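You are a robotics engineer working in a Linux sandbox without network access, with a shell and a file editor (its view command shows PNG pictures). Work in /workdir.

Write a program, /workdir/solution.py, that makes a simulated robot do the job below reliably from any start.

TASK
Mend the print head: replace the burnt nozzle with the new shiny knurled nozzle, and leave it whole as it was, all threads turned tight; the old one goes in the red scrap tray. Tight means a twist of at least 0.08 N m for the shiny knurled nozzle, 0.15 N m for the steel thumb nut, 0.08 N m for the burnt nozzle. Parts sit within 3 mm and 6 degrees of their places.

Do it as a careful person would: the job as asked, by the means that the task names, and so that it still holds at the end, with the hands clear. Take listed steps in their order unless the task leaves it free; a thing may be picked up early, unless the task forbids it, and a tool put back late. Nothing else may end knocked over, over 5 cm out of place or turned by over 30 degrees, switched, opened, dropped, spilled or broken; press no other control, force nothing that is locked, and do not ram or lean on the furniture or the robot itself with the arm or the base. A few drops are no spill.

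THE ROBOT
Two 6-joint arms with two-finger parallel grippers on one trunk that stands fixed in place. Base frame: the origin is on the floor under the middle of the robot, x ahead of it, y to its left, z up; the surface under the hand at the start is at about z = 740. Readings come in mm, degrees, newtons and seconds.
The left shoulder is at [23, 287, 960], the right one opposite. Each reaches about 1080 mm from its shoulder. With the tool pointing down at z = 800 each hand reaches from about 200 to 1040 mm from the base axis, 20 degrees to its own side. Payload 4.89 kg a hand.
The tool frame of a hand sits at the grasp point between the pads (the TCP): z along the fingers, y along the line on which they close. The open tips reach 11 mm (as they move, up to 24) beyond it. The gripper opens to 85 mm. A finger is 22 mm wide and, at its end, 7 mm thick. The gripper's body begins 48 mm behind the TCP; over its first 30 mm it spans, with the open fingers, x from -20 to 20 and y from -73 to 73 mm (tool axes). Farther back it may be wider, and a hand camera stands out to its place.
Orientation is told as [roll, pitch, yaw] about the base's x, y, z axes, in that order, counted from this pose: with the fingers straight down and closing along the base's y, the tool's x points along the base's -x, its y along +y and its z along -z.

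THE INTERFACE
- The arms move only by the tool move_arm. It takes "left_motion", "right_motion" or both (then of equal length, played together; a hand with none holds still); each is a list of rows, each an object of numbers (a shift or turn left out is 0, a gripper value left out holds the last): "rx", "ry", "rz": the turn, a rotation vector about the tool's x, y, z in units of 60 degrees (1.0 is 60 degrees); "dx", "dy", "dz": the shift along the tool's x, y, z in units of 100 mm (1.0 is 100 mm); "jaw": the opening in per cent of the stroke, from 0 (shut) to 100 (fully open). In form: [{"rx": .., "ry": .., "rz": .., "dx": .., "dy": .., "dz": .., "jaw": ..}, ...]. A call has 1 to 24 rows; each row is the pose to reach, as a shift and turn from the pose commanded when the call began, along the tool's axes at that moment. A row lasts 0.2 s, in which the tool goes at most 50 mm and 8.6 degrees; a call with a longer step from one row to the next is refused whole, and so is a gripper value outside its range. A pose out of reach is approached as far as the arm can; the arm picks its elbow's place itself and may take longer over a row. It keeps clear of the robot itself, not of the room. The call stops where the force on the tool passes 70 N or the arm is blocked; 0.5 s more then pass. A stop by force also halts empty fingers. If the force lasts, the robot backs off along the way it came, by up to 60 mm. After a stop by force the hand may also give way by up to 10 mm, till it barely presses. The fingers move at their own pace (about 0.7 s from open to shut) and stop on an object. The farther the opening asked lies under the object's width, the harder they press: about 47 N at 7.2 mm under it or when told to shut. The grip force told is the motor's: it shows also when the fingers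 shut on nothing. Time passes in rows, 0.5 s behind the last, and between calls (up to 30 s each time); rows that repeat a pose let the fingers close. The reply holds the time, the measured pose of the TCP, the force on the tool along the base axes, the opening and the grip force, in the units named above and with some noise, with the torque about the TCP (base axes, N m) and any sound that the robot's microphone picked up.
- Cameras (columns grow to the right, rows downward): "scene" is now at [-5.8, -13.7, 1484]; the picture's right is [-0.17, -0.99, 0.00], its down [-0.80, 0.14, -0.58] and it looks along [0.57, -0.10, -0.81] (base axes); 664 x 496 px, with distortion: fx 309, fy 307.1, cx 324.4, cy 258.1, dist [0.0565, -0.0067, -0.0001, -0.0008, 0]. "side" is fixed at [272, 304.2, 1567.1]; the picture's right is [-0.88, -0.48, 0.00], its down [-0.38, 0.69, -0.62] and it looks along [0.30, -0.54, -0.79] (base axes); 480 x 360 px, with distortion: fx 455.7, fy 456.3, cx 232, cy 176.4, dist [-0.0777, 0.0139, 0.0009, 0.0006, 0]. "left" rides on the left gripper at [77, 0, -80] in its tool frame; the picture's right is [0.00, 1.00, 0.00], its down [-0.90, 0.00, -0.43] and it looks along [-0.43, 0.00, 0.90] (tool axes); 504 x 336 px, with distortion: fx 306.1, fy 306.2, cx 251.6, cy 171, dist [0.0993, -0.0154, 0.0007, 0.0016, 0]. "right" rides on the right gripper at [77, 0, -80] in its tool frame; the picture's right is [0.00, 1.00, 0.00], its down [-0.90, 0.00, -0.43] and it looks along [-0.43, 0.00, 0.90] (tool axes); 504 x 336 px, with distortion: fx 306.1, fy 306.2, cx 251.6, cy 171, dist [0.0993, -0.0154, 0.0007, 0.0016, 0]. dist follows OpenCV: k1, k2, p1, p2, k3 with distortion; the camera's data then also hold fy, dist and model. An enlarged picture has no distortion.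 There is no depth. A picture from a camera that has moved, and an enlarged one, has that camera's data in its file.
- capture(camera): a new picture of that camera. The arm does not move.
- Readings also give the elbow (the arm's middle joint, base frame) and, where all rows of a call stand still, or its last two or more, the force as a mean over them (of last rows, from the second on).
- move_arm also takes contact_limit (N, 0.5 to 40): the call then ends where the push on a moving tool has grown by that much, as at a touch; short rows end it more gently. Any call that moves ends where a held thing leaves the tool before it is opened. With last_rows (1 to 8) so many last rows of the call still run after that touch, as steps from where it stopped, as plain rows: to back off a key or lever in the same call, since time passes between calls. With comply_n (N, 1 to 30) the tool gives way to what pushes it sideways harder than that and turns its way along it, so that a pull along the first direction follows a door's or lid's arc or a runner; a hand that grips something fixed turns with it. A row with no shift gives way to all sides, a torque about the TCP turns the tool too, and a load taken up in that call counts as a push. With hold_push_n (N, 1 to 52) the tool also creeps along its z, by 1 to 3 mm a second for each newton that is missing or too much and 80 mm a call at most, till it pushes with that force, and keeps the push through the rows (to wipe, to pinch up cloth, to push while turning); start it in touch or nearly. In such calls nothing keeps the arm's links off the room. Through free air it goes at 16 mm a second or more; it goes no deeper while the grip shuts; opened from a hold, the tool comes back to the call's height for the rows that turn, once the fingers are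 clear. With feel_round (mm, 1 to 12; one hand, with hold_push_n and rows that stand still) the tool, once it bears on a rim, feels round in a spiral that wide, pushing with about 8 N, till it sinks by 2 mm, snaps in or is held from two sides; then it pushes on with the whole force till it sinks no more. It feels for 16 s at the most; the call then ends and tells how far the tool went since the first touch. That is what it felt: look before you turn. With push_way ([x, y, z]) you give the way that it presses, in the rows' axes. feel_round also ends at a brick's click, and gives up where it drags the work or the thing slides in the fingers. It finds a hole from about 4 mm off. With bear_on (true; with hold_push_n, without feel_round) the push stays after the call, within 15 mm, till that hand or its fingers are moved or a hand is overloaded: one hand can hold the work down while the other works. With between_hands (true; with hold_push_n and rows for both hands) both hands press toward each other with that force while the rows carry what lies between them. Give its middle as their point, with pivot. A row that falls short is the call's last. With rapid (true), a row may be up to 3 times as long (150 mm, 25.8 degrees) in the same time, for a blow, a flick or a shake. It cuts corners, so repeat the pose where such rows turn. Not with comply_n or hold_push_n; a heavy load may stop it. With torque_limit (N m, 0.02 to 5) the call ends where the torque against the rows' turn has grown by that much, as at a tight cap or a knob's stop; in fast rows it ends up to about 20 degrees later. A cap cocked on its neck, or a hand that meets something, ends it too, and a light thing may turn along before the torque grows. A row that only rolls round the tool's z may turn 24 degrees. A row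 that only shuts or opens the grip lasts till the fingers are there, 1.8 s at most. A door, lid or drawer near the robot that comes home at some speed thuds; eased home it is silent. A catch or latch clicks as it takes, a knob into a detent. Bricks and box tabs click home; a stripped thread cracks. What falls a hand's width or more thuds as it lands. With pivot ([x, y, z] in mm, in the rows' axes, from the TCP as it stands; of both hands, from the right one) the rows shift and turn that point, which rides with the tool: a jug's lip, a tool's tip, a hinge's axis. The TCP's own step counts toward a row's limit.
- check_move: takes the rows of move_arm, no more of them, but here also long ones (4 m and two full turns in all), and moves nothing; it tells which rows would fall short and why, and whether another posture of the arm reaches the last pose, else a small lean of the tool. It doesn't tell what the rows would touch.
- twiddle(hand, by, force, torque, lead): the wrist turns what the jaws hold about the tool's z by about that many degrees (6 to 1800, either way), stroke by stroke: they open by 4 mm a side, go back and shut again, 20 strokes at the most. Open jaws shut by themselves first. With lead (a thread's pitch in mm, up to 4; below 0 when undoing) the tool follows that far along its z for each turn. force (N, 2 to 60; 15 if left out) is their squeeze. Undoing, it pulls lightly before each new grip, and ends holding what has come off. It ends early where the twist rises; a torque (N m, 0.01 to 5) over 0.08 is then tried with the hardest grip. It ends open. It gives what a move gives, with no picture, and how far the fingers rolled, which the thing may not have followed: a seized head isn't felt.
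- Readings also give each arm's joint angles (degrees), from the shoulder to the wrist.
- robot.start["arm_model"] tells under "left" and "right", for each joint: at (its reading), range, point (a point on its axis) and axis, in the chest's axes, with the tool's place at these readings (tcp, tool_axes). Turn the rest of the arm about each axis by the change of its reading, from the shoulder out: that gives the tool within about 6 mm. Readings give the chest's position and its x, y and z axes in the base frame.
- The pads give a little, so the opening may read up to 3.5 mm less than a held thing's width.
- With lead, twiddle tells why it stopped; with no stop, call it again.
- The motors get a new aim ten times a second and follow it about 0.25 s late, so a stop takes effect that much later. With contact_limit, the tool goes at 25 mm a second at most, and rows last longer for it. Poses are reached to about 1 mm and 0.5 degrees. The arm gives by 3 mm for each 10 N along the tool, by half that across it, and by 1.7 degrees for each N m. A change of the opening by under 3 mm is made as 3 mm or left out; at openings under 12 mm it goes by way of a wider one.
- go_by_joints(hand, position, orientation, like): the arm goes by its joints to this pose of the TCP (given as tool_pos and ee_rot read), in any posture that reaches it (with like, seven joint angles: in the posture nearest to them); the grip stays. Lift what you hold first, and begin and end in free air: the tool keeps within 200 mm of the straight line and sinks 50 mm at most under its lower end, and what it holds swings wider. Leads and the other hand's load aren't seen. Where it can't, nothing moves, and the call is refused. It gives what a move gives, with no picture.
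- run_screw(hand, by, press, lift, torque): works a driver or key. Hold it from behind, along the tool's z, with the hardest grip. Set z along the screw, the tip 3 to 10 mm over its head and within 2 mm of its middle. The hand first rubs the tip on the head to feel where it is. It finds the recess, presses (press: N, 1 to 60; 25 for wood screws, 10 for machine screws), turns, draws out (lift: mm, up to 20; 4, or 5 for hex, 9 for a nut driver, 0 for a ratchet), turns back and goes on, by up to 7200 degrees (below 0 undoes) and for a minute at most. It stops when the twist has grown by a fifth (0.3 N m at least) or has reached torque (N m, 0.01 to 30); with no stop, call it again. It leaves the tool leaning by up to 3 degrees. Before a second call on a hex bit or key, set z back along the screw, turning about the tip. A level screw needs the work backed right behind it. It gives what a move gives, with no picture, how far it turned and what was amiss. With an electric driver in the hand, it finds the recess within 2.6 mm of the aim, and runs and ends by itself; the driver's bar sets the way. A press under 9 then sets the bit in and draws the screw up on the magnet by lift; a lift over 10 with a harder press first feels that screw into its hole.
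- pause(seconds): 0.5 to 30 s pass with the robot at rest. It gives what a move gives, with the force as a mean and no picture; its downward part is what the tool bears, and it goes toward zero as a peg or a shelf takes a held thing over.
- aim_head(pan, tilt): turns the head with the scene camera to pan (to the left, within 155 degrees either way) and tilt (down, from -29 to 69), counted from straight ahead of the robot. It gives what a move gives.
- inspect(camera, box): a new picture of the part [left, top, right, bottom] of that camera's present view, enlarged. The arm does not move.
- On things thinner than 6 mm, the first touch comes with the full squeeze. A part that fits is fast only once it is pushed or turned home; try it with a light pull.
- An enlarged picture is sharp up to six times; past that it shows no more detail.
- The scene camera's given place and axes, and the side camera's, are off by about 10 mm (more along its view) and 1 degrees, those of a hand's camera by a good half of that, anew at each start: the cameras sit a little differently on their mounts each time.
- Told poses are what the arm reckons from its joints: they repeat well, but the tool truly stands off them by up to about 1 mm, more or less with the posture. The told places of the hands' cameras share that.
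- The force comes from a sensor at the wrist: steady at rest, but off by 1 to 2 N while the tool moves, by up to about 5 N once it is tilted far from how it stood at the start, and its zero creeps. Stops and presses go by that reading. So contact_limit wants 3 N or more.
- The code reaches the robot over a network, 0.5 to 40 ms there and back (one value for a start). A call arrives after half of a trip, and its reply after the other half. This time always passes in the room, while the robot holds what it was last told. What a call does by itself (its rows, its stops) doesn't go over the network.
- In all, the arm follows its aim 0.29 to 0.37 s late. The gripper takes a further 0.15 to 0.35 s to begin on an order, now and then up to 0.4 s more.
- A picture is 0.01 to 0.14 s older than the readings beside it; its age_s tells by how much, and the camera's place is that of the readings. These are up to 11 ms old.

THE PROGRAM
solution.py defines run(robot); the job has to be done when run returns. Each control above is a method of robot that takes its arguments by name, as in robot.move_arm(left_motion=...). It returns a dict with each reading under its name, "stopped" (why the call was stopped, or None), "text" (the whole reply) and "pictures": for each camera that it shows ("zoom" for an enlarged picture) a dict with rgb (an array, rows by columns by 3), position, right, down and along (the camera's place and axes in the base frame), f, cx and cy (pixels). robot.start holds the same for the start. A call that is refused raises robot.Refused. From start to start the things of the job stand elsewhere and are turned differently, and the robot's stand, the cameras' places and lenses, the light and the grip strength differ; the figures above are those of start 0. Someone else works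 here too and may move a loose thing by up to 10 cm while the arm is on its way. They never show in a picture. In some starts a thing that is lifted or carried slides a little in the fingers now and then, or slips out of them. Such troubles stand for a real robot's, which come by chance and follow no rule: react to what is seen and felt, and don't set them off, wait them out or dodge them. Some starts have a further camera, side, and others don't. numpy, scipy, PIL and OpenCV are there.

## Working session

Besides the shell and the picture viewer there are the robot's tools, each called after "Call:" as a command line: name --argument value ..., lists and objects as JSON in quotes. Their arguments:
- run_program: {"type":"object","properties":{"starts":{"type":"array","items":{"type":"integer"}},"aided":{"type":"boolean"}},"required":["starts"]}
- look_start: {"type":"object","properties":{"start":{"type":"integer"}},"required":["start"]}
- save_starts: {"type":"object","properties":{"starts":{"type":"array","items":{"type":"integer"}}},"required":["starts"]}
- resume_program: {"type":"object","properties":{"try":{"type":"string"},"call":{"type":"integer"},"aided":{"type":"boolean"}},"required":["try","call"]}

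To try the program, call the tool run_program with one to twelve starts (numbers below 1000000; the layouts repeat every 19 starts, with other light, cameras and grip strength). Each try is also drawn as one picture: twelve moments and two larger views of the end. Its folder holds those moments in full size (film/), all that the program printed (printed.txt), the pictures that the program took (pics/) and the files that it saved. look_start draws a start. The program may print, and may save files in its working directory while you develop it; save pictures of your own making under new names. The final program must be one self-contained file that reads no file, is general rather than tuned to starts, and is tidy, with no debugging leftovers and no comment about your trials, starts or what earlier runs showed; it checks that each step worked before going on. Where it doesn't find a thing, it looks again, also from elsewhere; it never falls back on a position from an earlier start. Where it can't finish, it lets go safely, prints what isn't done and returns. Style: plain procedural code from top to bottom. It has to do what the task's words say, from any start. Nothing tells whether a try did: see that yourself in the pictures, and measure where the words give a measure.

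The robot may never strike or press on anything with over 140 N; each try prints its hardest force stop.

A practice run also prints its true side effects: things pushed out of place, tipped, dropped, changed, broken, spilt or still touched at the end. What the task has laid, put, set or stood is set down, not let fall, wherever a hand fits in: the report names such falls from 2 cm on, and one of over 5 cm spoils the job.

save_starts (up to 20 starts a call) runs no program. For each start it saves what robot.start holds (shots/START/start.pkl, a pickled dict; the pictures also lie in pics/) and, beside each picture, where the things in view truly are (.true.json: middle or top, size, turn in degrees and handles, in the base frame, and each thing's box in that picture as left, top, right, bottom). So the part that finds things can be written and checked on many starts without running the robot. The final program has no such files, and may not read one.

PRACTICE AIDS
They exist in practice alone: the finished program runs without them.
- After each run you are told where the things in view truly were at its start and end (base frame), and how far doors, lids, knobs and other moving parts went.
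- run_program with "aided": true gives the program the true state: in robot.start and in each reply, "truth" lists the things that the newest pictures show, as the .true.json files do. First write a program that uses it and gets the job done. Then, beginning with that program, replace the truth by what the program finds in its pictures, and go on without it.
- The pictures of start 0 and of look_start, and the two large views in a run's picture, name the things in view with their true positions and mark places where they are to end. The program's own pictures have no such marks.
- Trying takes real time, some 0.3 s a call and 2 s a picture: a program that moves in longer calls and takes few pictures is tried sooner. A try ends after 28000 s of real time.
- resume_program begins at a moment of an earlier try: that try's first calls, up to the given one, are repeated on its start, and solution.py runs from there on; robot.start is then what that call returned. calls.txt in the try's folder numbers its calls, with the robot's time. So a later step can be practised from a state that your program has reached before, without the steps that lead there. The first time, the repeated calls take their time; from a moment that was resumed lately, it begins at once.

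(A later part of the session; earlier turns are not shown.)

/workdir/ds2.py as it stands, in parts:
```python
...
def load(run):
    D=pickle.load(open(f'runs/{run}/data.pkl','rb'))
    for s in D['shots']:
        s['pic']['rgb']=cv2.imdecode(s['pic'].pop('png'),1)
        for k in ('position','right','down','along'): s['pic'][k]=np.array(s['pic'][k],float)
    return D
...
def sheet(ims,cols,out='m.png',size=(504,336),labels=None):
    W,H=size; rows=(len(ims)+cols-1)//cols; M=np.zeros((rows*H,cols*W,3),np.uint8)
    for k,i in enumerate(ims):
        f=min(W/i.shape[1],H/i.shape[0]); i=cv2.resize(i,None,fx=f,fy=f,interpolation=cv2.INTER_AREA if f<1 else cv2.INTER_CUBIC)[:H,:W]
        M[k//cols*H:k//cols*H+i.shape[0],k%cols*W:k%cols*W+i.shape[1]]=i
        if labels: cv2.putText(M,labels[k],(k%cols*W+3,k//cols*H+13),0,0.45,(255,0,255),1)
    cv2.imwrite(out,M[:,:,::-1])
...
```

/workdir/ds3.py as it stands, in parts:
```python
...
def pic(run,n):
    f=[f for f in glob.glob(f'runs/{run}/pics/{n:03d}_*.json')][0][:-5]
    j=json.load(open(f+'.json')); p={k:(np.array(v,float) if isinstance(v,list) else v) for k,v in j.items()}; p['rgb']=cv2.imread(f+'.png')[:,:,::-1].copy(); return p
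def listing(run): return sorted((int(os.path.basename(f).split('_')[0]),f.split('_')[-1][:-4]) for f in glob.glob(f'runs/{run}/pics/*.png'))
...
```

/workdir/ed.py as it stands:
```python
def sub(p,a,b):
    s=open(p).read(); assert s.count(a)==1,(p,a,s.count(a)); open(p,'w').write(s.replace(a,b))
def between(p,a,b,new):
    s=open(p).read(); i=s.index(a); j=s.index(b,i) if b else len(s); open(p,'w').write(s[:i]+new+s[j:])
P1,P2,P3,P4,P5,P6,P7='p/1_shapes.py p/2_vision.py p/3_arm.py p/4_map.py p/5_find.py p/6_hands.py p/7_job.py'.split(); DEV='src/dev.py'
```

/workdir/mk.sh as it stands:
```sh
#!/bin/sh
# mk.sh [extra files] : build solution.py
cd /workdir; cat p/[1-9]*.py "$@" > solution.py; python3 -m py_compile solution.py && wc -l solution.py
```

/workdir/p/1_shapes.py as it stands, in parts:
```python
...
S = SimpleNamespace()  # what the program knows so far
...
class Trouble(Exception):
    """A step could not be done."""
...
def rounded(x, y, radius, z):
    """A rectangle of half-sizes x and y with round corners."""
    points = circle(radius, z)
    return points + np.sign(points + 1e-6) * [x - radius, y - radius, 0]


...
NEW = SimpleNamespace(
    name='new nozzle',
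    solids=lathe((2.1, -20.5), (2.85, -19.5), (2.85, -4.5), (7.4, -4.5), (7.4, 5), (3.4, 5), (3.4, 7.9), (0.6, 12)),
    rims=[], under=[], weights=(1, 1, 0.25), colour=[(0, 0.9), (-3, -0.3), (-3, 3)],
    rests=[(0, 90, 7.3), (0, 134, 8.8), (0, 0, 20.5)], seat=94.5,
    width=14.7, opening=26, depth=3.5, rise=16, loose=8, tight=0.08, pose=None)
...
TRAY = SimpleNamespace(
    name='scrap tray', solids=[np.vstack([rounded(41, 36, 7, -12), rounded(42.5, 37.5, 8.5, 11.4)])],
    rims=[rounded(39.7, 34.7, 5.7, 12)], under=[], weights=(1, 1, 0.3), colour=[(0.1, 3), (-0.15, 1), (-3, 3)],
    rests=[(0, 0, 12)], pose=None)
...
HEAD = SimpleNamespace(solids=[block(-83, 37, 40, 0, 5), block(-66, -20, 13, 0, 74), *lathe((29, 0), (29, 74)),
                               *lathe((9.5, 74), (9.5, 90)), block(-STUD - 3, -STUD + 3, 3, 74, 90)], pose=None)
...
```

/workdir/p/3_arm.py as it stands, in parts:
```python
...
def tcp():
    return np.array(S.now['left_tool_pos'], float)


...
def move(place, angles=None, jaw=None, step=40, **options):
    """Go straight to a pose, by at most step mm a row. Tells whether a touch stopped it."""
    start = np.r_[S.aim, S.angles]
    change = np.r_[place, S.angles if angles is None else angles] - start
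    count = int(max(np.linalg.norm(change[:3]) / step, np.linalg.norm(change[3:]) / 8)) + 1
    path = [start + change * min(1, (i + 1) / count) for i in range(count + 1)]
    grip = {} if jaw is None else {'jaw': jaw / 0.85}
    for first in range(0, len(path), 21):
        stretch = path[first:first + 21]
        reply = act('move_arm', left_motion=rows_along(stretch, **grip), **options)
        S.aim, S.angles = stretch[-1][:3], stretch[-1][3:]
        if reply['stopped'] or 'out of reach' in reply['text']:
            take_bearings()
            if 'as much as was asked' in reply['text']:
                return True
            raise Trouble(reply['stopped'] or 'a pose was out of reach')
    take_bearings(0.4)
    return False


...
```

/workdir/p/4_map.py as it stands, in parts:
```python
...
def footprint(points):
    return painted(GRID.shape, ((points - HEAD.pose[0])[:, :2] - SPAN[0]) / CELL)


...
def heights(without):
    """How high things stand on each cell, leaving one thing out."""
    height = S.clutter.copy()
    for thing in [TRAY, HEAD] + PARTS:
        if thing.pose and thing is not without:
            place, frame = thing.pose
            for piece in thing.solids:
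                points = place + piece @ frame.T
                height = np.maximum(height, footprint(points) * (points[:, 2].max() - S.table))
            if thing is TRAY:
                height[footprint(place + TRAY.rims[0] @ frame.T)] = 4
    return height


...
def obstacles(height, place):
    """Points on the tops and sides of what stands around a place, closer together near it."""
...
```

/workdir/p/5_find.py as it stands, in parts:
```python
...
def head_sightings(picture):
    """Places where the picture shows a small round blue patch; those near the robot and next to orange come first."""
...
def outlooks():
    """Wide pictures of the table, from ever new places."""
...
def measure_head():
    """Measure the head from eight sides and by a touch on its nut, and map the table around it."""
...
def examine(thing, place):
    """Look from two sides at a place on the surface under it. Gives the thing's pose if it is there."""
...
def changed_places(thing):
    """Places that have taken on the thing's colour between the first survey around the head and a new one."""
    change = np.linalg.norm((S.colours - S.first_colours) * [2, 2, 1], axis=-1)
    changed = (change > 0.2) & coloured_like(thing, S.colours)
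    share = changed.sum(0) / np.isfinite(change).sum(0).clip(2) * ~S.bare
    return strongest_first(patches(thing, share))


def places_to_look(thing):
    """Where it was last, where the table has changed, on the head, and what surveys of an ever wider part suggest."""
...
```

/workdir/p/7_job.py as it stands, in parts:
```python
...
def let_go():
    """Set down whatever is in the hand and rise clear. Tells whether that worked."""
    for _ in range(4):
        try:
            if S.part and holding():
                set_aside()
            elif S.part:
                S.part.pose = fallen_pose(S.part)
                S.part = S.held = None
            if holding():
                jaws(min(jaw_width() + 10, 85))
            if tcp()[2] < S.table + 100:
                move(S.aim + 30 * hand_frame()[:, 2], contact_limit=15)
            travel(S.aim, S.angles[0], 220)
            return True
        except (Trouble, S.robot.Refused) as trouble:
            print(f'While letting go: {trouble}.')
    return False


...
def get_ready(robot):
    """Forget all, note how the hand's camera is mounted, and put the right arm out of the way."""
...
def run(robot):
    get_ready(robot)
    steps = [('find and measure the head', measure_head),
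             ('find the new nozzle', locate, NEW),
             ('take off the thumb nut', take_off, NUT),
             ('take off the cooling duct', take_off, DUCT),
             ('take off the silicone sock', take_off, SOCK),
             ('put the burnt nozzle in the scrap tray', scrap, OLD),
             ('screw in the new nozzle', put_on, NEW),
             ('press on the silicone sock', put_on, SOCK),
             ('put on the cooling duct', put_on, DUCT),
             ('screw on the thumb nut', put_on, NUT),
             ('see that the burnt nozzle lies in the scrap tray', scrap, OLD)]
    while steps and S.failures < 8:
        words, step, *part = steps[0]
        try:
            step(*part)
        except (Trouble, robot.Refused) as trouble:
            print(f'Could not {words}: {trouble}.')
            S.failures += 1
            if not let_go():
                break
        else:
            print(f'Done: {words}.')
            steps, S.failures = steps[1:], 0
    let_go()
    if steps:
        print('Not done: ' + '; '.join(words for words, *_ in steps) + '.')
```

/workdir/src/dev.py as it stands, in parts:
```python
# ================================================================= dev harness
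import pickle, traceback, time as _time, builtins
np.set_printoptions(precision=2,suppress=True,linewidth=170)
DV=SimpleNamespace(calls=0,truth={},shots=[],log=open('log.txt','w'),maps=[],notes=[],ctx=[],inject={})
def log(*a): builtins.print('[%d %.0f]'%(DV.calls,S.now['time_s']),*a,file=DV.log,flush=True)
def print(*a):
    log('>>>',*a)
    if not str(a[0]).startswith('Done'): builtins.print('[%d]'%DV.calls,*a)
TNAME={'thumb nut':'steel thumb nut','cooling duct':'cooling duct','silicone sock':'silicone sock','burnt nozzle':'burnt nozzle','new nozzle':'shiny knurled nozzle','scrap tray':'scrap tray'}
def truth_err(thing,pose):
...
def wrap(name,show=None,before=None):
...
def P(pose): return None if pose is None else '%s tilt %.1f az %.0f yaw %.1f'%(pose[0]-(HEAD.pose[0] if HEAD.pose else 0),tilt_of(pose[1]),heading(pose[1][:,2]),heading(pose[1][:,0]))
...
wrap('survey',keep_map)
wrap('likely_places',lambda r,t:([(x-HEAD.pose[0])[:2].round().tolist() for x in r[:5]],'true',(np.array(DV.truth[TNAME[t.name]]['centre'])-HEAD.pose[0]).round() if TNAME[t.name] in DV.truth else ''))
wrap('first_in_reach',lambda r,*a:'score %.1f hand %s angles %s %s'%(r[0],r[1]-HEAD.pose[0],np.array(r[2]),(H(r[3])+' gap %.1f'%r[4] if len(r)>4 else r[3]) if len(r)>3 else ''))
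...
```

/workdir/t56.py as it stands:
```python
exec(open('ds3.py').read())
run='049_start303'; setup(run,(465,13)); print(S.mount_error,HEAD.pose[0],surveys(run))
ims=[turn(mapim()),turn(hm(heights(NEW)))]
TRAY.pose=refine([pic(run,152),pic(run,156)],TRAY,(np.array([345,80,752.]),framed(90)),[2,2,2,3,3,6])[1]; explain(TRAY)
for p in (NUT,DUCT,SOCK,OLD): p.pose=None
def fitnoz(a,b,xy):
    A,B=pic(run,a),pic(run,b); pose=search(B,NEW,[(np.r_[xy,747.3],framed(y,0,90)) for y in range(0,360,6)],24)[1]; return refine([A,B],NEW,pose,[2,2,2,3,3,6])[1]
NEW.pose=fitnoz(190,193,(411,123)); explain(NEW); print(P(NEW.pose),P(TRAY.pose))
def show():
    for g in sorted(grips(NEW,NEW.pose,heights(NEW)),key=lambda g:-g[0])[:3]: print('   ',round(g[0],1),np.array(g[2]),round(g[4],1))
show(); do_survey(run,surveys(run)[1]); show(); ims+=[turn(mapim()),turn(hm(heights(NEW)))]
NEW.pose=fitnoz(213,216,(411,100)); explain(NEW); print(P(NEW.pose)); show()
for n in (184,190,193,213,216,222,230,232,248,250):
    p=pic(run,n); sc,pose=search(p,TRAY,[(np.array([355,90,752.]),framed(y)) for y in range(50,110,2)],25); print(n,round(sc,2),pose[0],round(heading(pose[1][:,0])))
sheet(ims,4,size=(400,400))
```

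View /workdir/m.png

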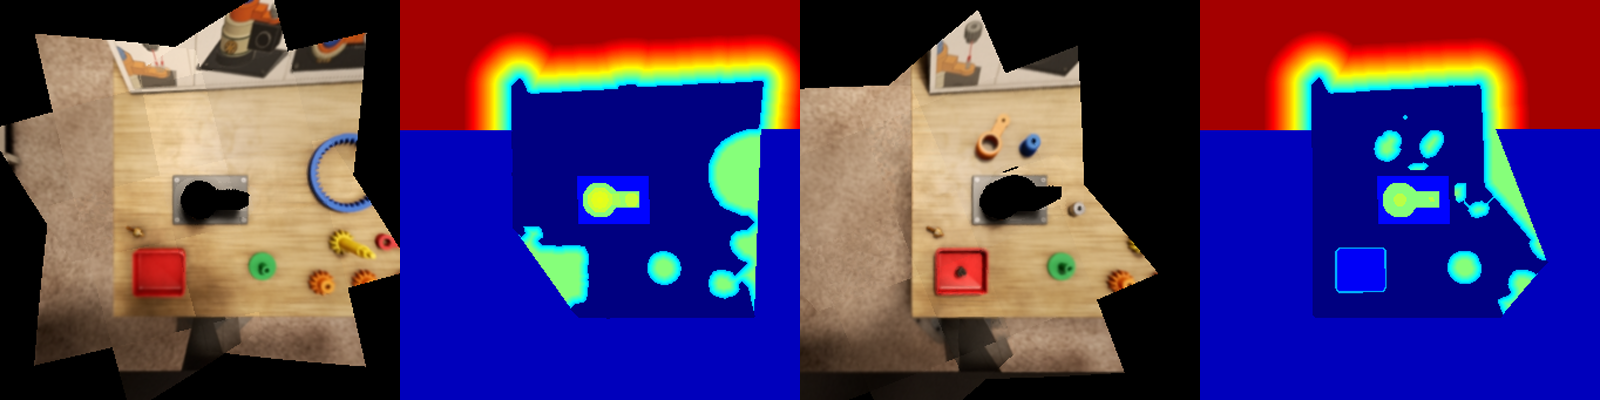

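```bash
cd /workdir && cat runs/049_start303/printed.txt; cat > t64.py <<'EOF'
exec(open('ds3.py').read())
run='049_start303'
L=[n for n,k in listing(run) if n>215]
print(L)
L=L[:24]
sheet([pic(run,n)['rgb'] for n in L],6,size=(264,176),labels=[str(n) for n in L])
EOF
python3 t64.py; sed -n 214,275p runs/049_start303/calls.txt | cut -c1-150
```

```text
Done: find and measure the head.
Done: find the new nozzle.
Done: take off the thumb nut.
Done: take off the cooling duct.
Done: take off the silicone sock.
Done: put the burnt nozzle in the scrap tray.
Could not screw in the new nozzle: the fingers did not pass around the new nozzle.
Could not screw in the new nozzle: the jaws shut to 20 mm, not on the new nozzle.
Could not screw in the new nozzle: the fingers did not pass around the new nozzle.
Could not screw in the new nozzle: the fingers did not pass around the new nozzle.
Could not screw in the new nozzle: the fingers did not pass around the new nozzle.
Could not screw in the new nozzle: the fingers did not pass around the new nozzle.
Could not screw in the new nozzle: the fingers did not pass around the new nozzle.
Could not screw in the new nozzle: the fingers did not pass around the new nozzle.
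Not done: screw in the new nozzle; press on the silicone sock; put on the cooling duct; screw on the thumb nut; see that the burnt nozzle lies in the scrap tray.
[216, 222, 230, 232, 237, 248, 250, 256, 265, 267, 273, 281, 283, 290, 298, 300, 305, 313, 316, 321, 329, 331, 336]
214 725.8 s move_arm
215 727.1 s move_arm
216 728.4 s move_arm
217 729.6 s move_arm
218 732.7 s move_arm
219 732.7 s inspect
220 736.9 s move_arm
221 736.9 s inspect
222 737.8 s check_move
223 742.7 s move_arm
224 744.0 s move_arm
225 747.0 s move_arm
226 749.9 s move_arm
227 749.9 s inspect
228 751.0 s move_arm
229 752.7 s move_arm
230 754.7 s move_arm
231 756.0 s move_arm
232 757.1 s move_arm
233 758.4 s move_arm
234 761.7 s move_arm
235 761.7 s inspect
236 765.8 s move_arm
237 765.9 s inspect
238 767.1 s check_move
239 772.0 s move_arm
240 772.9 s move_arm
241 775.9 s move_arm
242 778.7 s move_arm
243 778.8 s inspect
244 779.9 s move_arm
245 781.5 s move_arm
246 783.5 s move_arm
247 784.8 s move_arm
248 785.9 s move_arm
249 787.2 s move_arm
250 790.0 s move_arm
251 790.1 s inspect
252 794.2 s move_arm
253 794.2 s inspect
254 795.5 s check_move
255 800.4 s move_arm
256 801.6 s move_arm
257 804.6 s move_arm
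258 807.5 s move_arm
259 807.5 s inspect
260 808.7 s move_arm
261 810.2 s move_arm
262 812.3 s move_arm
263 813.6 s move_arm
264 814.7 s move_arm
265 816.0 s move_arm
266 819.2 s move_arm
267 819.2 s inspect
268 823.5 s move_arm
269 823.5 s inspect
270 825.0 s check_move
271 826.7 s move_arm
272 829.7 s move_arm
273 832.5 s move_arm
274 832.5 s inspect
275 833.7 s move_arm
```

View /workdir/m.png

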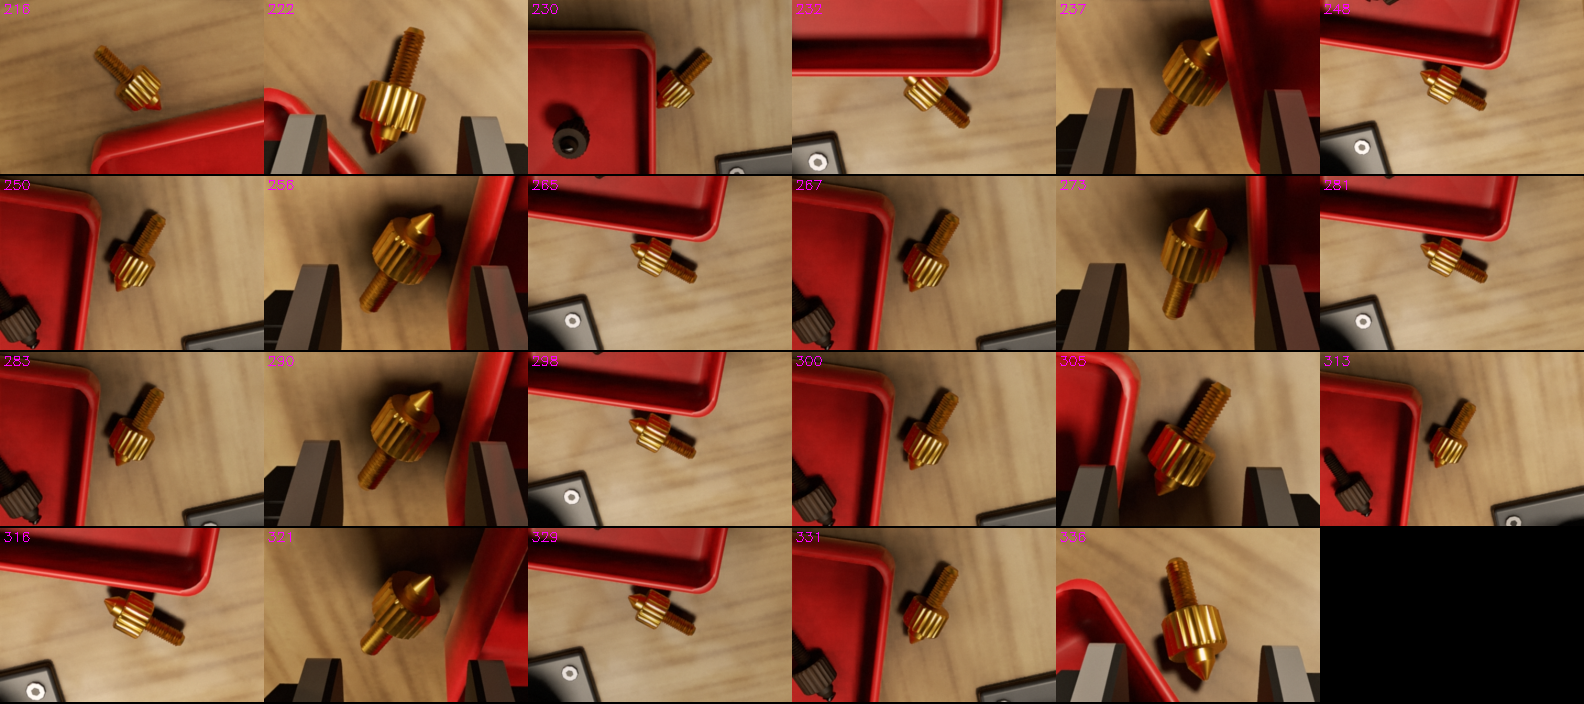

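```bash
cd /workdir && cat >> t56.py <<'EOF'
h=heights(NEW); pts=obstacles(h,NEW.pose[0]); loc=(pts-TRAY.pose[0])@TRAY.pose[1]; m=(np.abs(loc[:,:2])<46).all(1)&(pts[:,2]>760)
print('wall points',m.sum(),[int((m&c).sum()) for c in (loc[:,0]>36,loc[:,0]<-36,loc[:,1]>31,loc[:,1]<-31)])
EOF
timeout 200 python3 t56.py | tail -1; python3 - <<'EOF'
exec(open('/workdir/ed.py').read())
import os; os.chdir('/workdir')
sub(P4,"height[footprint(place + TRAY.rims[0] @ frame.T)] = 4","height[footprint(place + rounded(37, 32, 4, 0) @ frame.T)] = 4")
EOF
timeout 200 python3 t56.py | grep -v '^[12]'
```

```text
wall points 55 [19, 18, 21, 4]
[ 0.24  1.45 11.65  0.09  0.39  0.69] [465.32  14.17 740.  ] [[52, 54, 57, 59], [195, 197, 199, 201]]
[-55.54 106.52   9.43] tilt 87.7 az -115 yaw -117.4 [-119.74   66.81   12.38] tilt 1.0 az 1 yaw 90.2
    -26.0 [-99.87   0.    35.  ] -1.8
    -26.3 [ 80.13   0.   -35.  ] -1.8
    -31.4 [-84.87   0.    20.  ] -2.0
    6.1 [35.13  0.    0.  ] 7.2
    5.2 [-129.87    0.      0.  ] 11.2
    4.7 [50.13  0.    0.  ] 2.2
[-65.93  85.77   7.73] tilt 89.7 az -147 yaw -86.7
    -0.0 [-177.45    0.      0.  ] 9.0
    -1.6 [-162.45    0.      0.  ] 3.5
    -6.2 [  2.55   0.   -20.  ] 2.8
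wall points 92 [21, 35, 23, 24]
```

```bash
cd /workdir && grep -h "move_arm.*out of reach" runs/0[34]*/log.txt | cut -c1-330 | head -20; echo; grep -l "move_arm.*out of reach" runs/0[34]*/log.txt; echo; grep -h ">>> \(Could\|While\)" runs/04*/log.txt | sed 's/.*>>> //; s/row [0-9]*/row N/; s/shut to [0-9]* mm/shut to N/' | cut -c1-140 | sort | uniq -c | sort -rn | head -40; cat runs/04[39]*/printed.txt | grep -v ^Done | sed 's/row [0-9]*/row N/; s/shut to [0-9]* mm/shut to N/' | cut -c1-140 | sort | uniq -c | sort -rn | head -30
```

```text
      7 Could not take off the cooling duct: the cooling duct is not in sight.
      6 Could not put on the cooling duct: the cooling duct does not go onto its seat.
      5 Could not put on the cooling duct: stopped in row N (left hand): the held thing left the tool; the commanded pose is now the measured one.
      5 Could not press on the silicone sock: the silicone sock is no longer where it was.
      4 Could not screw in the new nozzle: the new nozzle is no longer where it was.
      3 Could not take off the thumb nut: stopped in row N (left hand): the held thing left the tool; the commanded pose is now the measured one.
      3 Could not put on the cooling duct: the cooling duct is no longer where it was.
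      3 Could not press on the silicone sock: stopped in row N (left hand): the held thing left the tool; the commanded pose is now the measured one
      2 Could not take off the cooling duct: stopped in row N (left hand): the held thing left the tool; the commanded pose is now the measured one.
      2 Could not screw on the thumb nut: stopped in row N (left hand): the held thing left the tool; the commanded pose is now the measured one.
      2 Could not screw in the new nozzle: stopped in row N (left hand): the held thing left the tool; the commanded pose is now the measured one.
      1 Could not take off the silicone sock: stopped in row N (left hand): the held thing left the tool; the commanded pose is now the measured one
      1 Could not take off the silicone sock: stopped in row N (left hand): the force on the tool passed its limit at 92 N (the readings are from af
      1 Could not screw on the thumb nut: the jaws shut to N, not on the thumb nut.
      1 Could not screw in the new nozzle: no good grip on the new nozzle was found.
      1 Could not put on the cooling duct: the cooling duct has slid in the fingers.
      1 Could not press on the silicone sock: the silicone sock does not go onto its seat.
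      1 Could not find and measure the head: the pictures of the head do not agree.
      7 Could not screw in the new nozzle: the fingers did not pass around the new nozzle.
      6 Could not screw on the thumb nut: the thumb nut is not in sight.
      4 Could not screw on the thumb nut: stopped in row N (left hand): the held thing left the tool; the commanded pose is now the measured one.
      3 Could not put on the cooling duct: stopped in row N (left hand): the held thing left the tool; the commanded pose is now the measured one.
      2 Could not take off the thumb nut: stopped in row N (left hand): the held thing left the tool; the commanded pose is now the measured one.
      2 Could not take off the cooling duct: stopped in row N (left hand): the held thing left the tool; the commanded pose is now the measured one.
      2 Could not screw on the thumb nut: the thumb nut is no longer where it was.
      2 Could not screw on the thumb nut: the jaws shut to N, not on the thumb nut.
      2 Could not screw on the thumb nut: the fingers did not pass around the thumb nut.
      2 Could not screw in the new nozzle: stopped in row N (left hand): the held thing left the tool; the commanded pose is now the measured one.
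      2 Could not put on the cooling duct: the cooling duct has slid in the fingers.
      2 Could not press on the silicone sock: the silicone sock does not go onto its seat.
      1 While letting go: stopped in row N (left hand): the held thing left the tool; the commanded pose is now the measured one.
      1 ValueError: operands could not be broadcast together with shapes (2,) (3,) 
      1 Traceback (most recent call last):
      1 Not done: screw on the thumb nut; see that the burnt nozzle lies in the scrap tray.
      1 Not done: screw in the new nozzle; press on the silicone sock; put on the cooling duct; screw on the thumb nut; see that the burnt nozzle li
      1 Could not take off the silicone sock: stopped in row N (left hand): the held thing left the tool; the commanded pose is now the measured one
      1 Could not screw on the thumb nut: a pose was out of reach.
      1 Could not screw in the new nozzle: the new nozzle is no longer where it was.
      1 Could not screw in the new nozzle: the new nozzle bore only 0.09 N m.
      1 Could not screw in the new nozzle: the jaws shut to N, not on the new nozzle.
      1 Could not put on the cooling duct: stopped in row N (left hand): the force on the tool passed its limit at 70 N (the readings are from after
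      1 Could not press on the silicone sock: the silicone sock is no longer where it was.
      1   File "solution.py", line 661, in measure_head
      1   File "solution.py", line 609, in find_head
      1   File "solution.py", line 600, in outlooks
      1   File "solution.py", line 399, in travel
      1   File "solution.py", line 384, in station
      1   File "solution.py", line 1363, in run
```

```bash
cd /workdir && python3 - <<'EOF'
import json,glob
for s in (0,3,6,11):
    T=json.load(open(glob.glob(f'shots/{s}/pics/*scene.true.json')[0]))
    T=T if isinstance(T,list) else T.get('things',T)
    for t in T:
        if any(k in t['name'] for k in ('leaf','sheet','card','head','stand','table')): print(s,{k:v for k,v in t.items() if k not in('box',)})
print([t['name'] for t in T])
EOF
cat > t65.py <<'EOF'
exec(open('ds3.py').read())
run='049_start306'
L=[n for n,k in listing(run) if 335<n<480 and k=='zoom'][:12]
sheet([pic(run,n)['rgb'] for n in L],4,size=(330,220),labels=[str(n)+' '+str((pic(run,n)['position']-[665,13,740]).round()) for n in L])
EOF
python3 t65.py
```

```text
0 {'name': 'nozzle stand', 'centre': [450.0, -145.0, 752.0], 'size': [48.0, 48.0, 24.0], 'yaw': -90.0, 'tilt': 0, 'foot_top_z': [740.0, 764.0]}
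3 {'name': 'nozzle stand', 'centre': [500.0, -95.0, 752.0], 'size': [48.0, 48.0, 24.0], 'yaw': -90.0, 'tilt': 0, 'foot_top_z': [740.0, 764.0]}
6 {'name': 'print head leaflet', 'centre': [801.0, 83.0, 873.0], 'size': [420.0, 193.0, 265.0], 'yaw': -93.0, 'tilt': 0, 'foot_top_z': [740.0, 1005.0]}
6 {'name': 'nozzle stand', 'centre': [400.0, 55.0, 752.0], 'size': [48.0, 48.0, 24.0], 'yaw': -90.0, 'tilt': 0, 'foot_top_z': [740.0, 764.0]}
11 {'name': 'nozzle stand', 'centre': [550.0, -95.0, 752.0], 'size': [48.0, 48.0, 24.0], 'yaw': -90.0, 'tilt': 0, 'foot_top_z': [740.0, 764.0]}
['cooling duct', 'shiny knurled nozzle', 'silicone sock', 'steel thumb nut', 'burnt nozzle', 'red scrap tray', 'sun gear', 'planet gear', 'planet gear', 'planet gear', 'hand crank', 'nozzle stand', 'ring gear', 'scrap tray', 'shaft cap', 'gearbox base']
```

View /workdir/m.png

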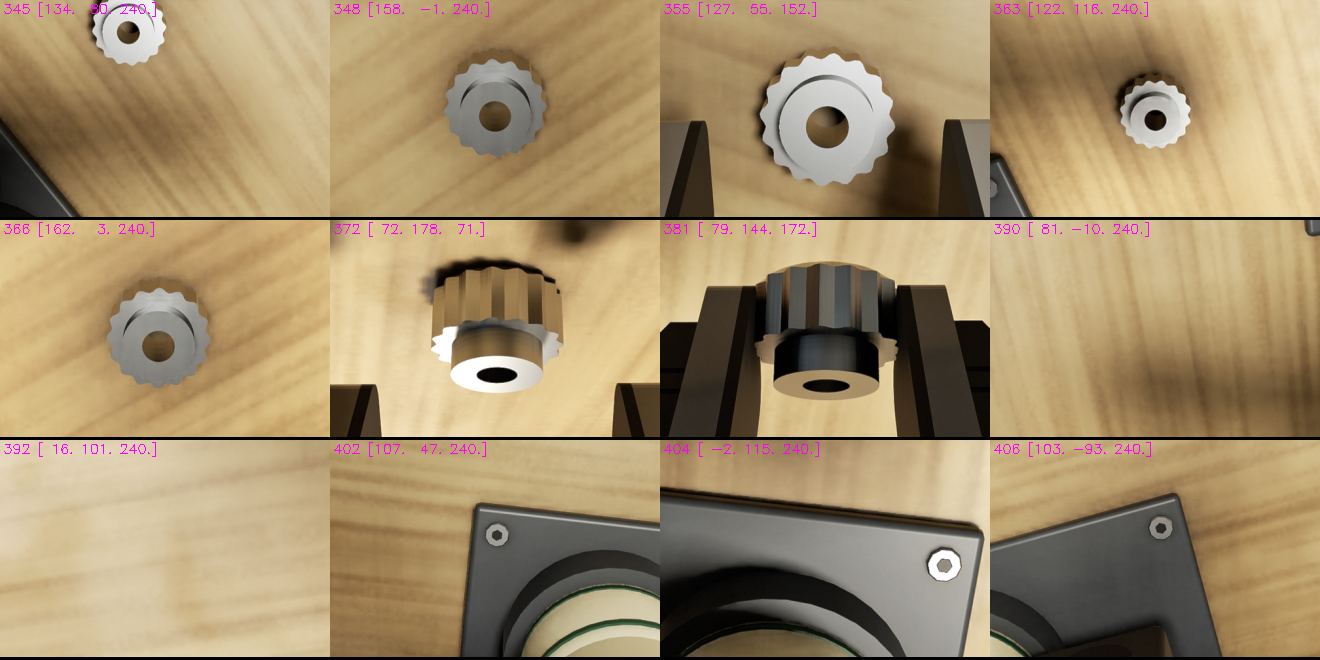

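```bash
cd /workdir && cat > e4.py <<'EOF'
exec(open('ed.py').read())
sub(P5,"share = changed.sum(0) / np.isfinite(change).sum(0).clip(2) * ~S.bare\n","share = changed.sum(0) / np.isfinite(change).sum(0).clip(2) * ~S.bare * (S.clutter <= 90)\n")
sub(P3,"""            raise Trouble(reply['stopped'] or 'a pose was out of reach')
""","""            if reply['stopped'] or np.linalg.norm(S.aim - stretch[-1][:3]) > 8:
                raise Trouble(reply['stopped'] or 'a pose was out of reach')
""")
sub(P7,"except (Trouble, S.robot.Refused) as trouble:","except (Trouble, ValueError, S.robot.Refused) as trouble:")
sub(P7,"except (Trouble, robot.Refused) as trouble:","except (Trouble, ValueError, robot.Refused) as trouble:")
sub(P7,"S.failures < 8","S.failures < 12")
sub(DEV,"wrap('likely_places',","wrap('changed_places',lambda r,t:[(x-HEAD.pose[0])[:2].round().tolist() for x in r[:5]])\nwrap('likely_places',")
sub(DEV,"    log('>>>',*a)\n","    log('>>>',*a)\n    if sys.exc_info()[0] and issubclass(sys.exc_info()[0],ValueError): traceback.print_exc(file=DV.log)\n")
sub(DEV,"import pickle, traceback,","import sys, pickle, traceback,")
EOF
python3 e4.py
cat > src/fb.py <<'EOF'


def run(robot):
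    get_ready(robot)
    for o in outlooks():
        builtins.print([p.round().tolist() for p in head_sightings(o)], tcp())
    try:
        measure_head(); builtins.print(HEAD.pose[0])
        NEW.pose=None
        for k,p in enumerate(places_to_look(NEW)):
            builtins.print(k,(p-HEAD.pose[0]).round(),P(examine(NEW,p)))
        let_go()
    except Exception: traceback.print_exc()
EOF
./mk.sh src/dev.py src/fb.py
```

```text
1517 solution.py
```

Call:
run_program --starts '[305]' --aided true

```text
start 305: the program ran to its end; ended at 282 s after 161 calls; force stops 0; side effects: none; picture: runs/050_start305/film.png
truly, at the start (base frame, mm): cooling duct middle [615.0, 90.0, 824.0], turned -90.0 degrees; shiny knurled nozzle middle [489.0, 79.0, 747.0], turned 51.0 degrees; silicone sock middle [615.0, 113.0, 831.0], turned -90.0 degrees; steel thumb nut middle [615.0, 59.0, 826.0], turned -90.0 degrees; burnt nozzle middle [615.0, 113.0, 831.0], turned -90.0 degrees; red scrap tray top [495.0, 180.0, 744.0], turned -90.0 degrees; sun gear middle [542.0, -130.0, 776.0], turned -90.0 degrees; planet gear middle [473.0, -95.0, 751.0], turned -90.0 degrees; nozzle stand middle [500.0, 5.0, 752.0], turned -90.0 degrees; planet gear middle [473.0, -170.0, 751.0], turned -79.0 degrees; ring gear middle [660.0, -140.0, 746.0], turned -90.0 degrees; hand crank middle [540.0, -227.0, 757.0], turned -94.0 degrees; planet gear middle [473.0, -245.0, 751.0], turned -68.0 degrees; gearbox base middle [655.0, -326.0, 769.0], turned -90.0 degrees; scrap tray middle [495.0, 180.0, 752.0], turned -90.0 degrees; print head leaflet middle [898.0, 26.0, 873.0], turned -87.0 degrees
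truly, at the end (base frame, mm): cooling duct middle [615.0, 90.0, 824.0], turned -90.0 degrees; shiny knurled nozzle middle [489.0, 79.0, 747.0], turned 51.0 degrees; silicone sock middle [615.0, 113.0, 831.0], turned -90.0 degrees; steel thumb nut middle [615.0, 59.0, 826.0], turned -90.0 degrees; burnt nozzle middle [615.0, 113.0, 831.0], turned -90.0 degrees; red scrap tray top [495.0, 180.0, 744.0], turned -90.0 degrees; sun gear middle [542.0, -130.0, 776.0], turned -90.0 degrees; planet gear middle [473.0, -170.0, 751.0], turned -79.0 degrees; planet gear middle [473.0, -95.0, 751.0], turned -90.0 degrees; hand crank middle [540.0, -227.0, 757.0], turned -94.0 degrees; ring gear middle [660.0, -140.0, 746.0], turned -90.0 degrees; planet gear middle [473.0, -245.0, 751.0], turned -68.0 degrees; nozzle stand middle [500.0, 5.0, 752.0], turned -90.0 degrees; gearbox base middle [655.0, -326.0, 769.0], turned -90.0 degrees; shaft cap middle [540.0, -400.0, 747.0], turned 90.0 degrees; skate bearing middle [470.0, -429.0, 755.0], turned -90.0 degrees
[[607.0, 97.0, 840.0], [781.0, -93.0, 840.0]] [ 557.   427.  1083.9]
[[613.0, 118.0, 840.0]] [ 499.3  200.  1120.4]
[[614.0, 117.0, 840.0], [820.0, -53.0, 840.0]] [ 700.   199.7 1119.5]
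[[612.0, 119.0, 840.0], [817.0, -80.0, 840.0]] [ 688.5  -91.2 1120.4]
[[613.0, 120.0, 840.0], [799.0, -80.0, 840.0]] [ 499.4  -99.8 1120.2]
[[608.0, 98.0, 840.0], [793.0, -96.0, 840.0]] [ 499.8  -99.7 1119.9]
[[604.0, 99.0, 840.0], [779.0, -97.0, 840.0]] [ 499.8  -99.8 1119.9]
[614.81 112.84 740.3 ]
0 [-128.  -36.    0.] [-128.8   -36.97    8.4 ] tilt 90.9 az -128 yaw -35.2
1 [ -76. -234.    0.] None
2 [-140. -202.    0.] None
3 [ -76. -232.    0.] None
4 [ -84. -270.    0.] None
5 [-128.  -36.    0.] [-128.8   -37.32    7.94] tilt 90.1 az -128 yaw -36.7
6 [-142. -204.    0.] None
7 [ -76. -236.    0.] None
8 [-16.  60.   0.] None
9 [-130.  -40.    0.] [-128.63  -37.2     8.29] tilt 89.7 az -127 yaw 162.6
10 [26. 62.  0.] None
11 [-54. 128.   0.] None
12 [-130.  -36.    0.] [-128.95  -37.      8.  ] tilt 89.4 az -128 yaw -43.1
13 [ 64. -16.   0.] None
14 [ 34. -98.   0.] None
15 [-142. -202.    0.] None
16 [-128.  -36.    0.] [-128.76  -37.07    8.43] tilt 90.3 az -128 yaw 36.9
17 [ -28. -108.    0.] None
18 [-56. -28.   0.] None
19 [ -70. -230.    0.] None
```

```bash
cd /workdir && cp -r p p_bak50 && ./mk.sh src/dev.py
```

```text
1504 solution.py
```

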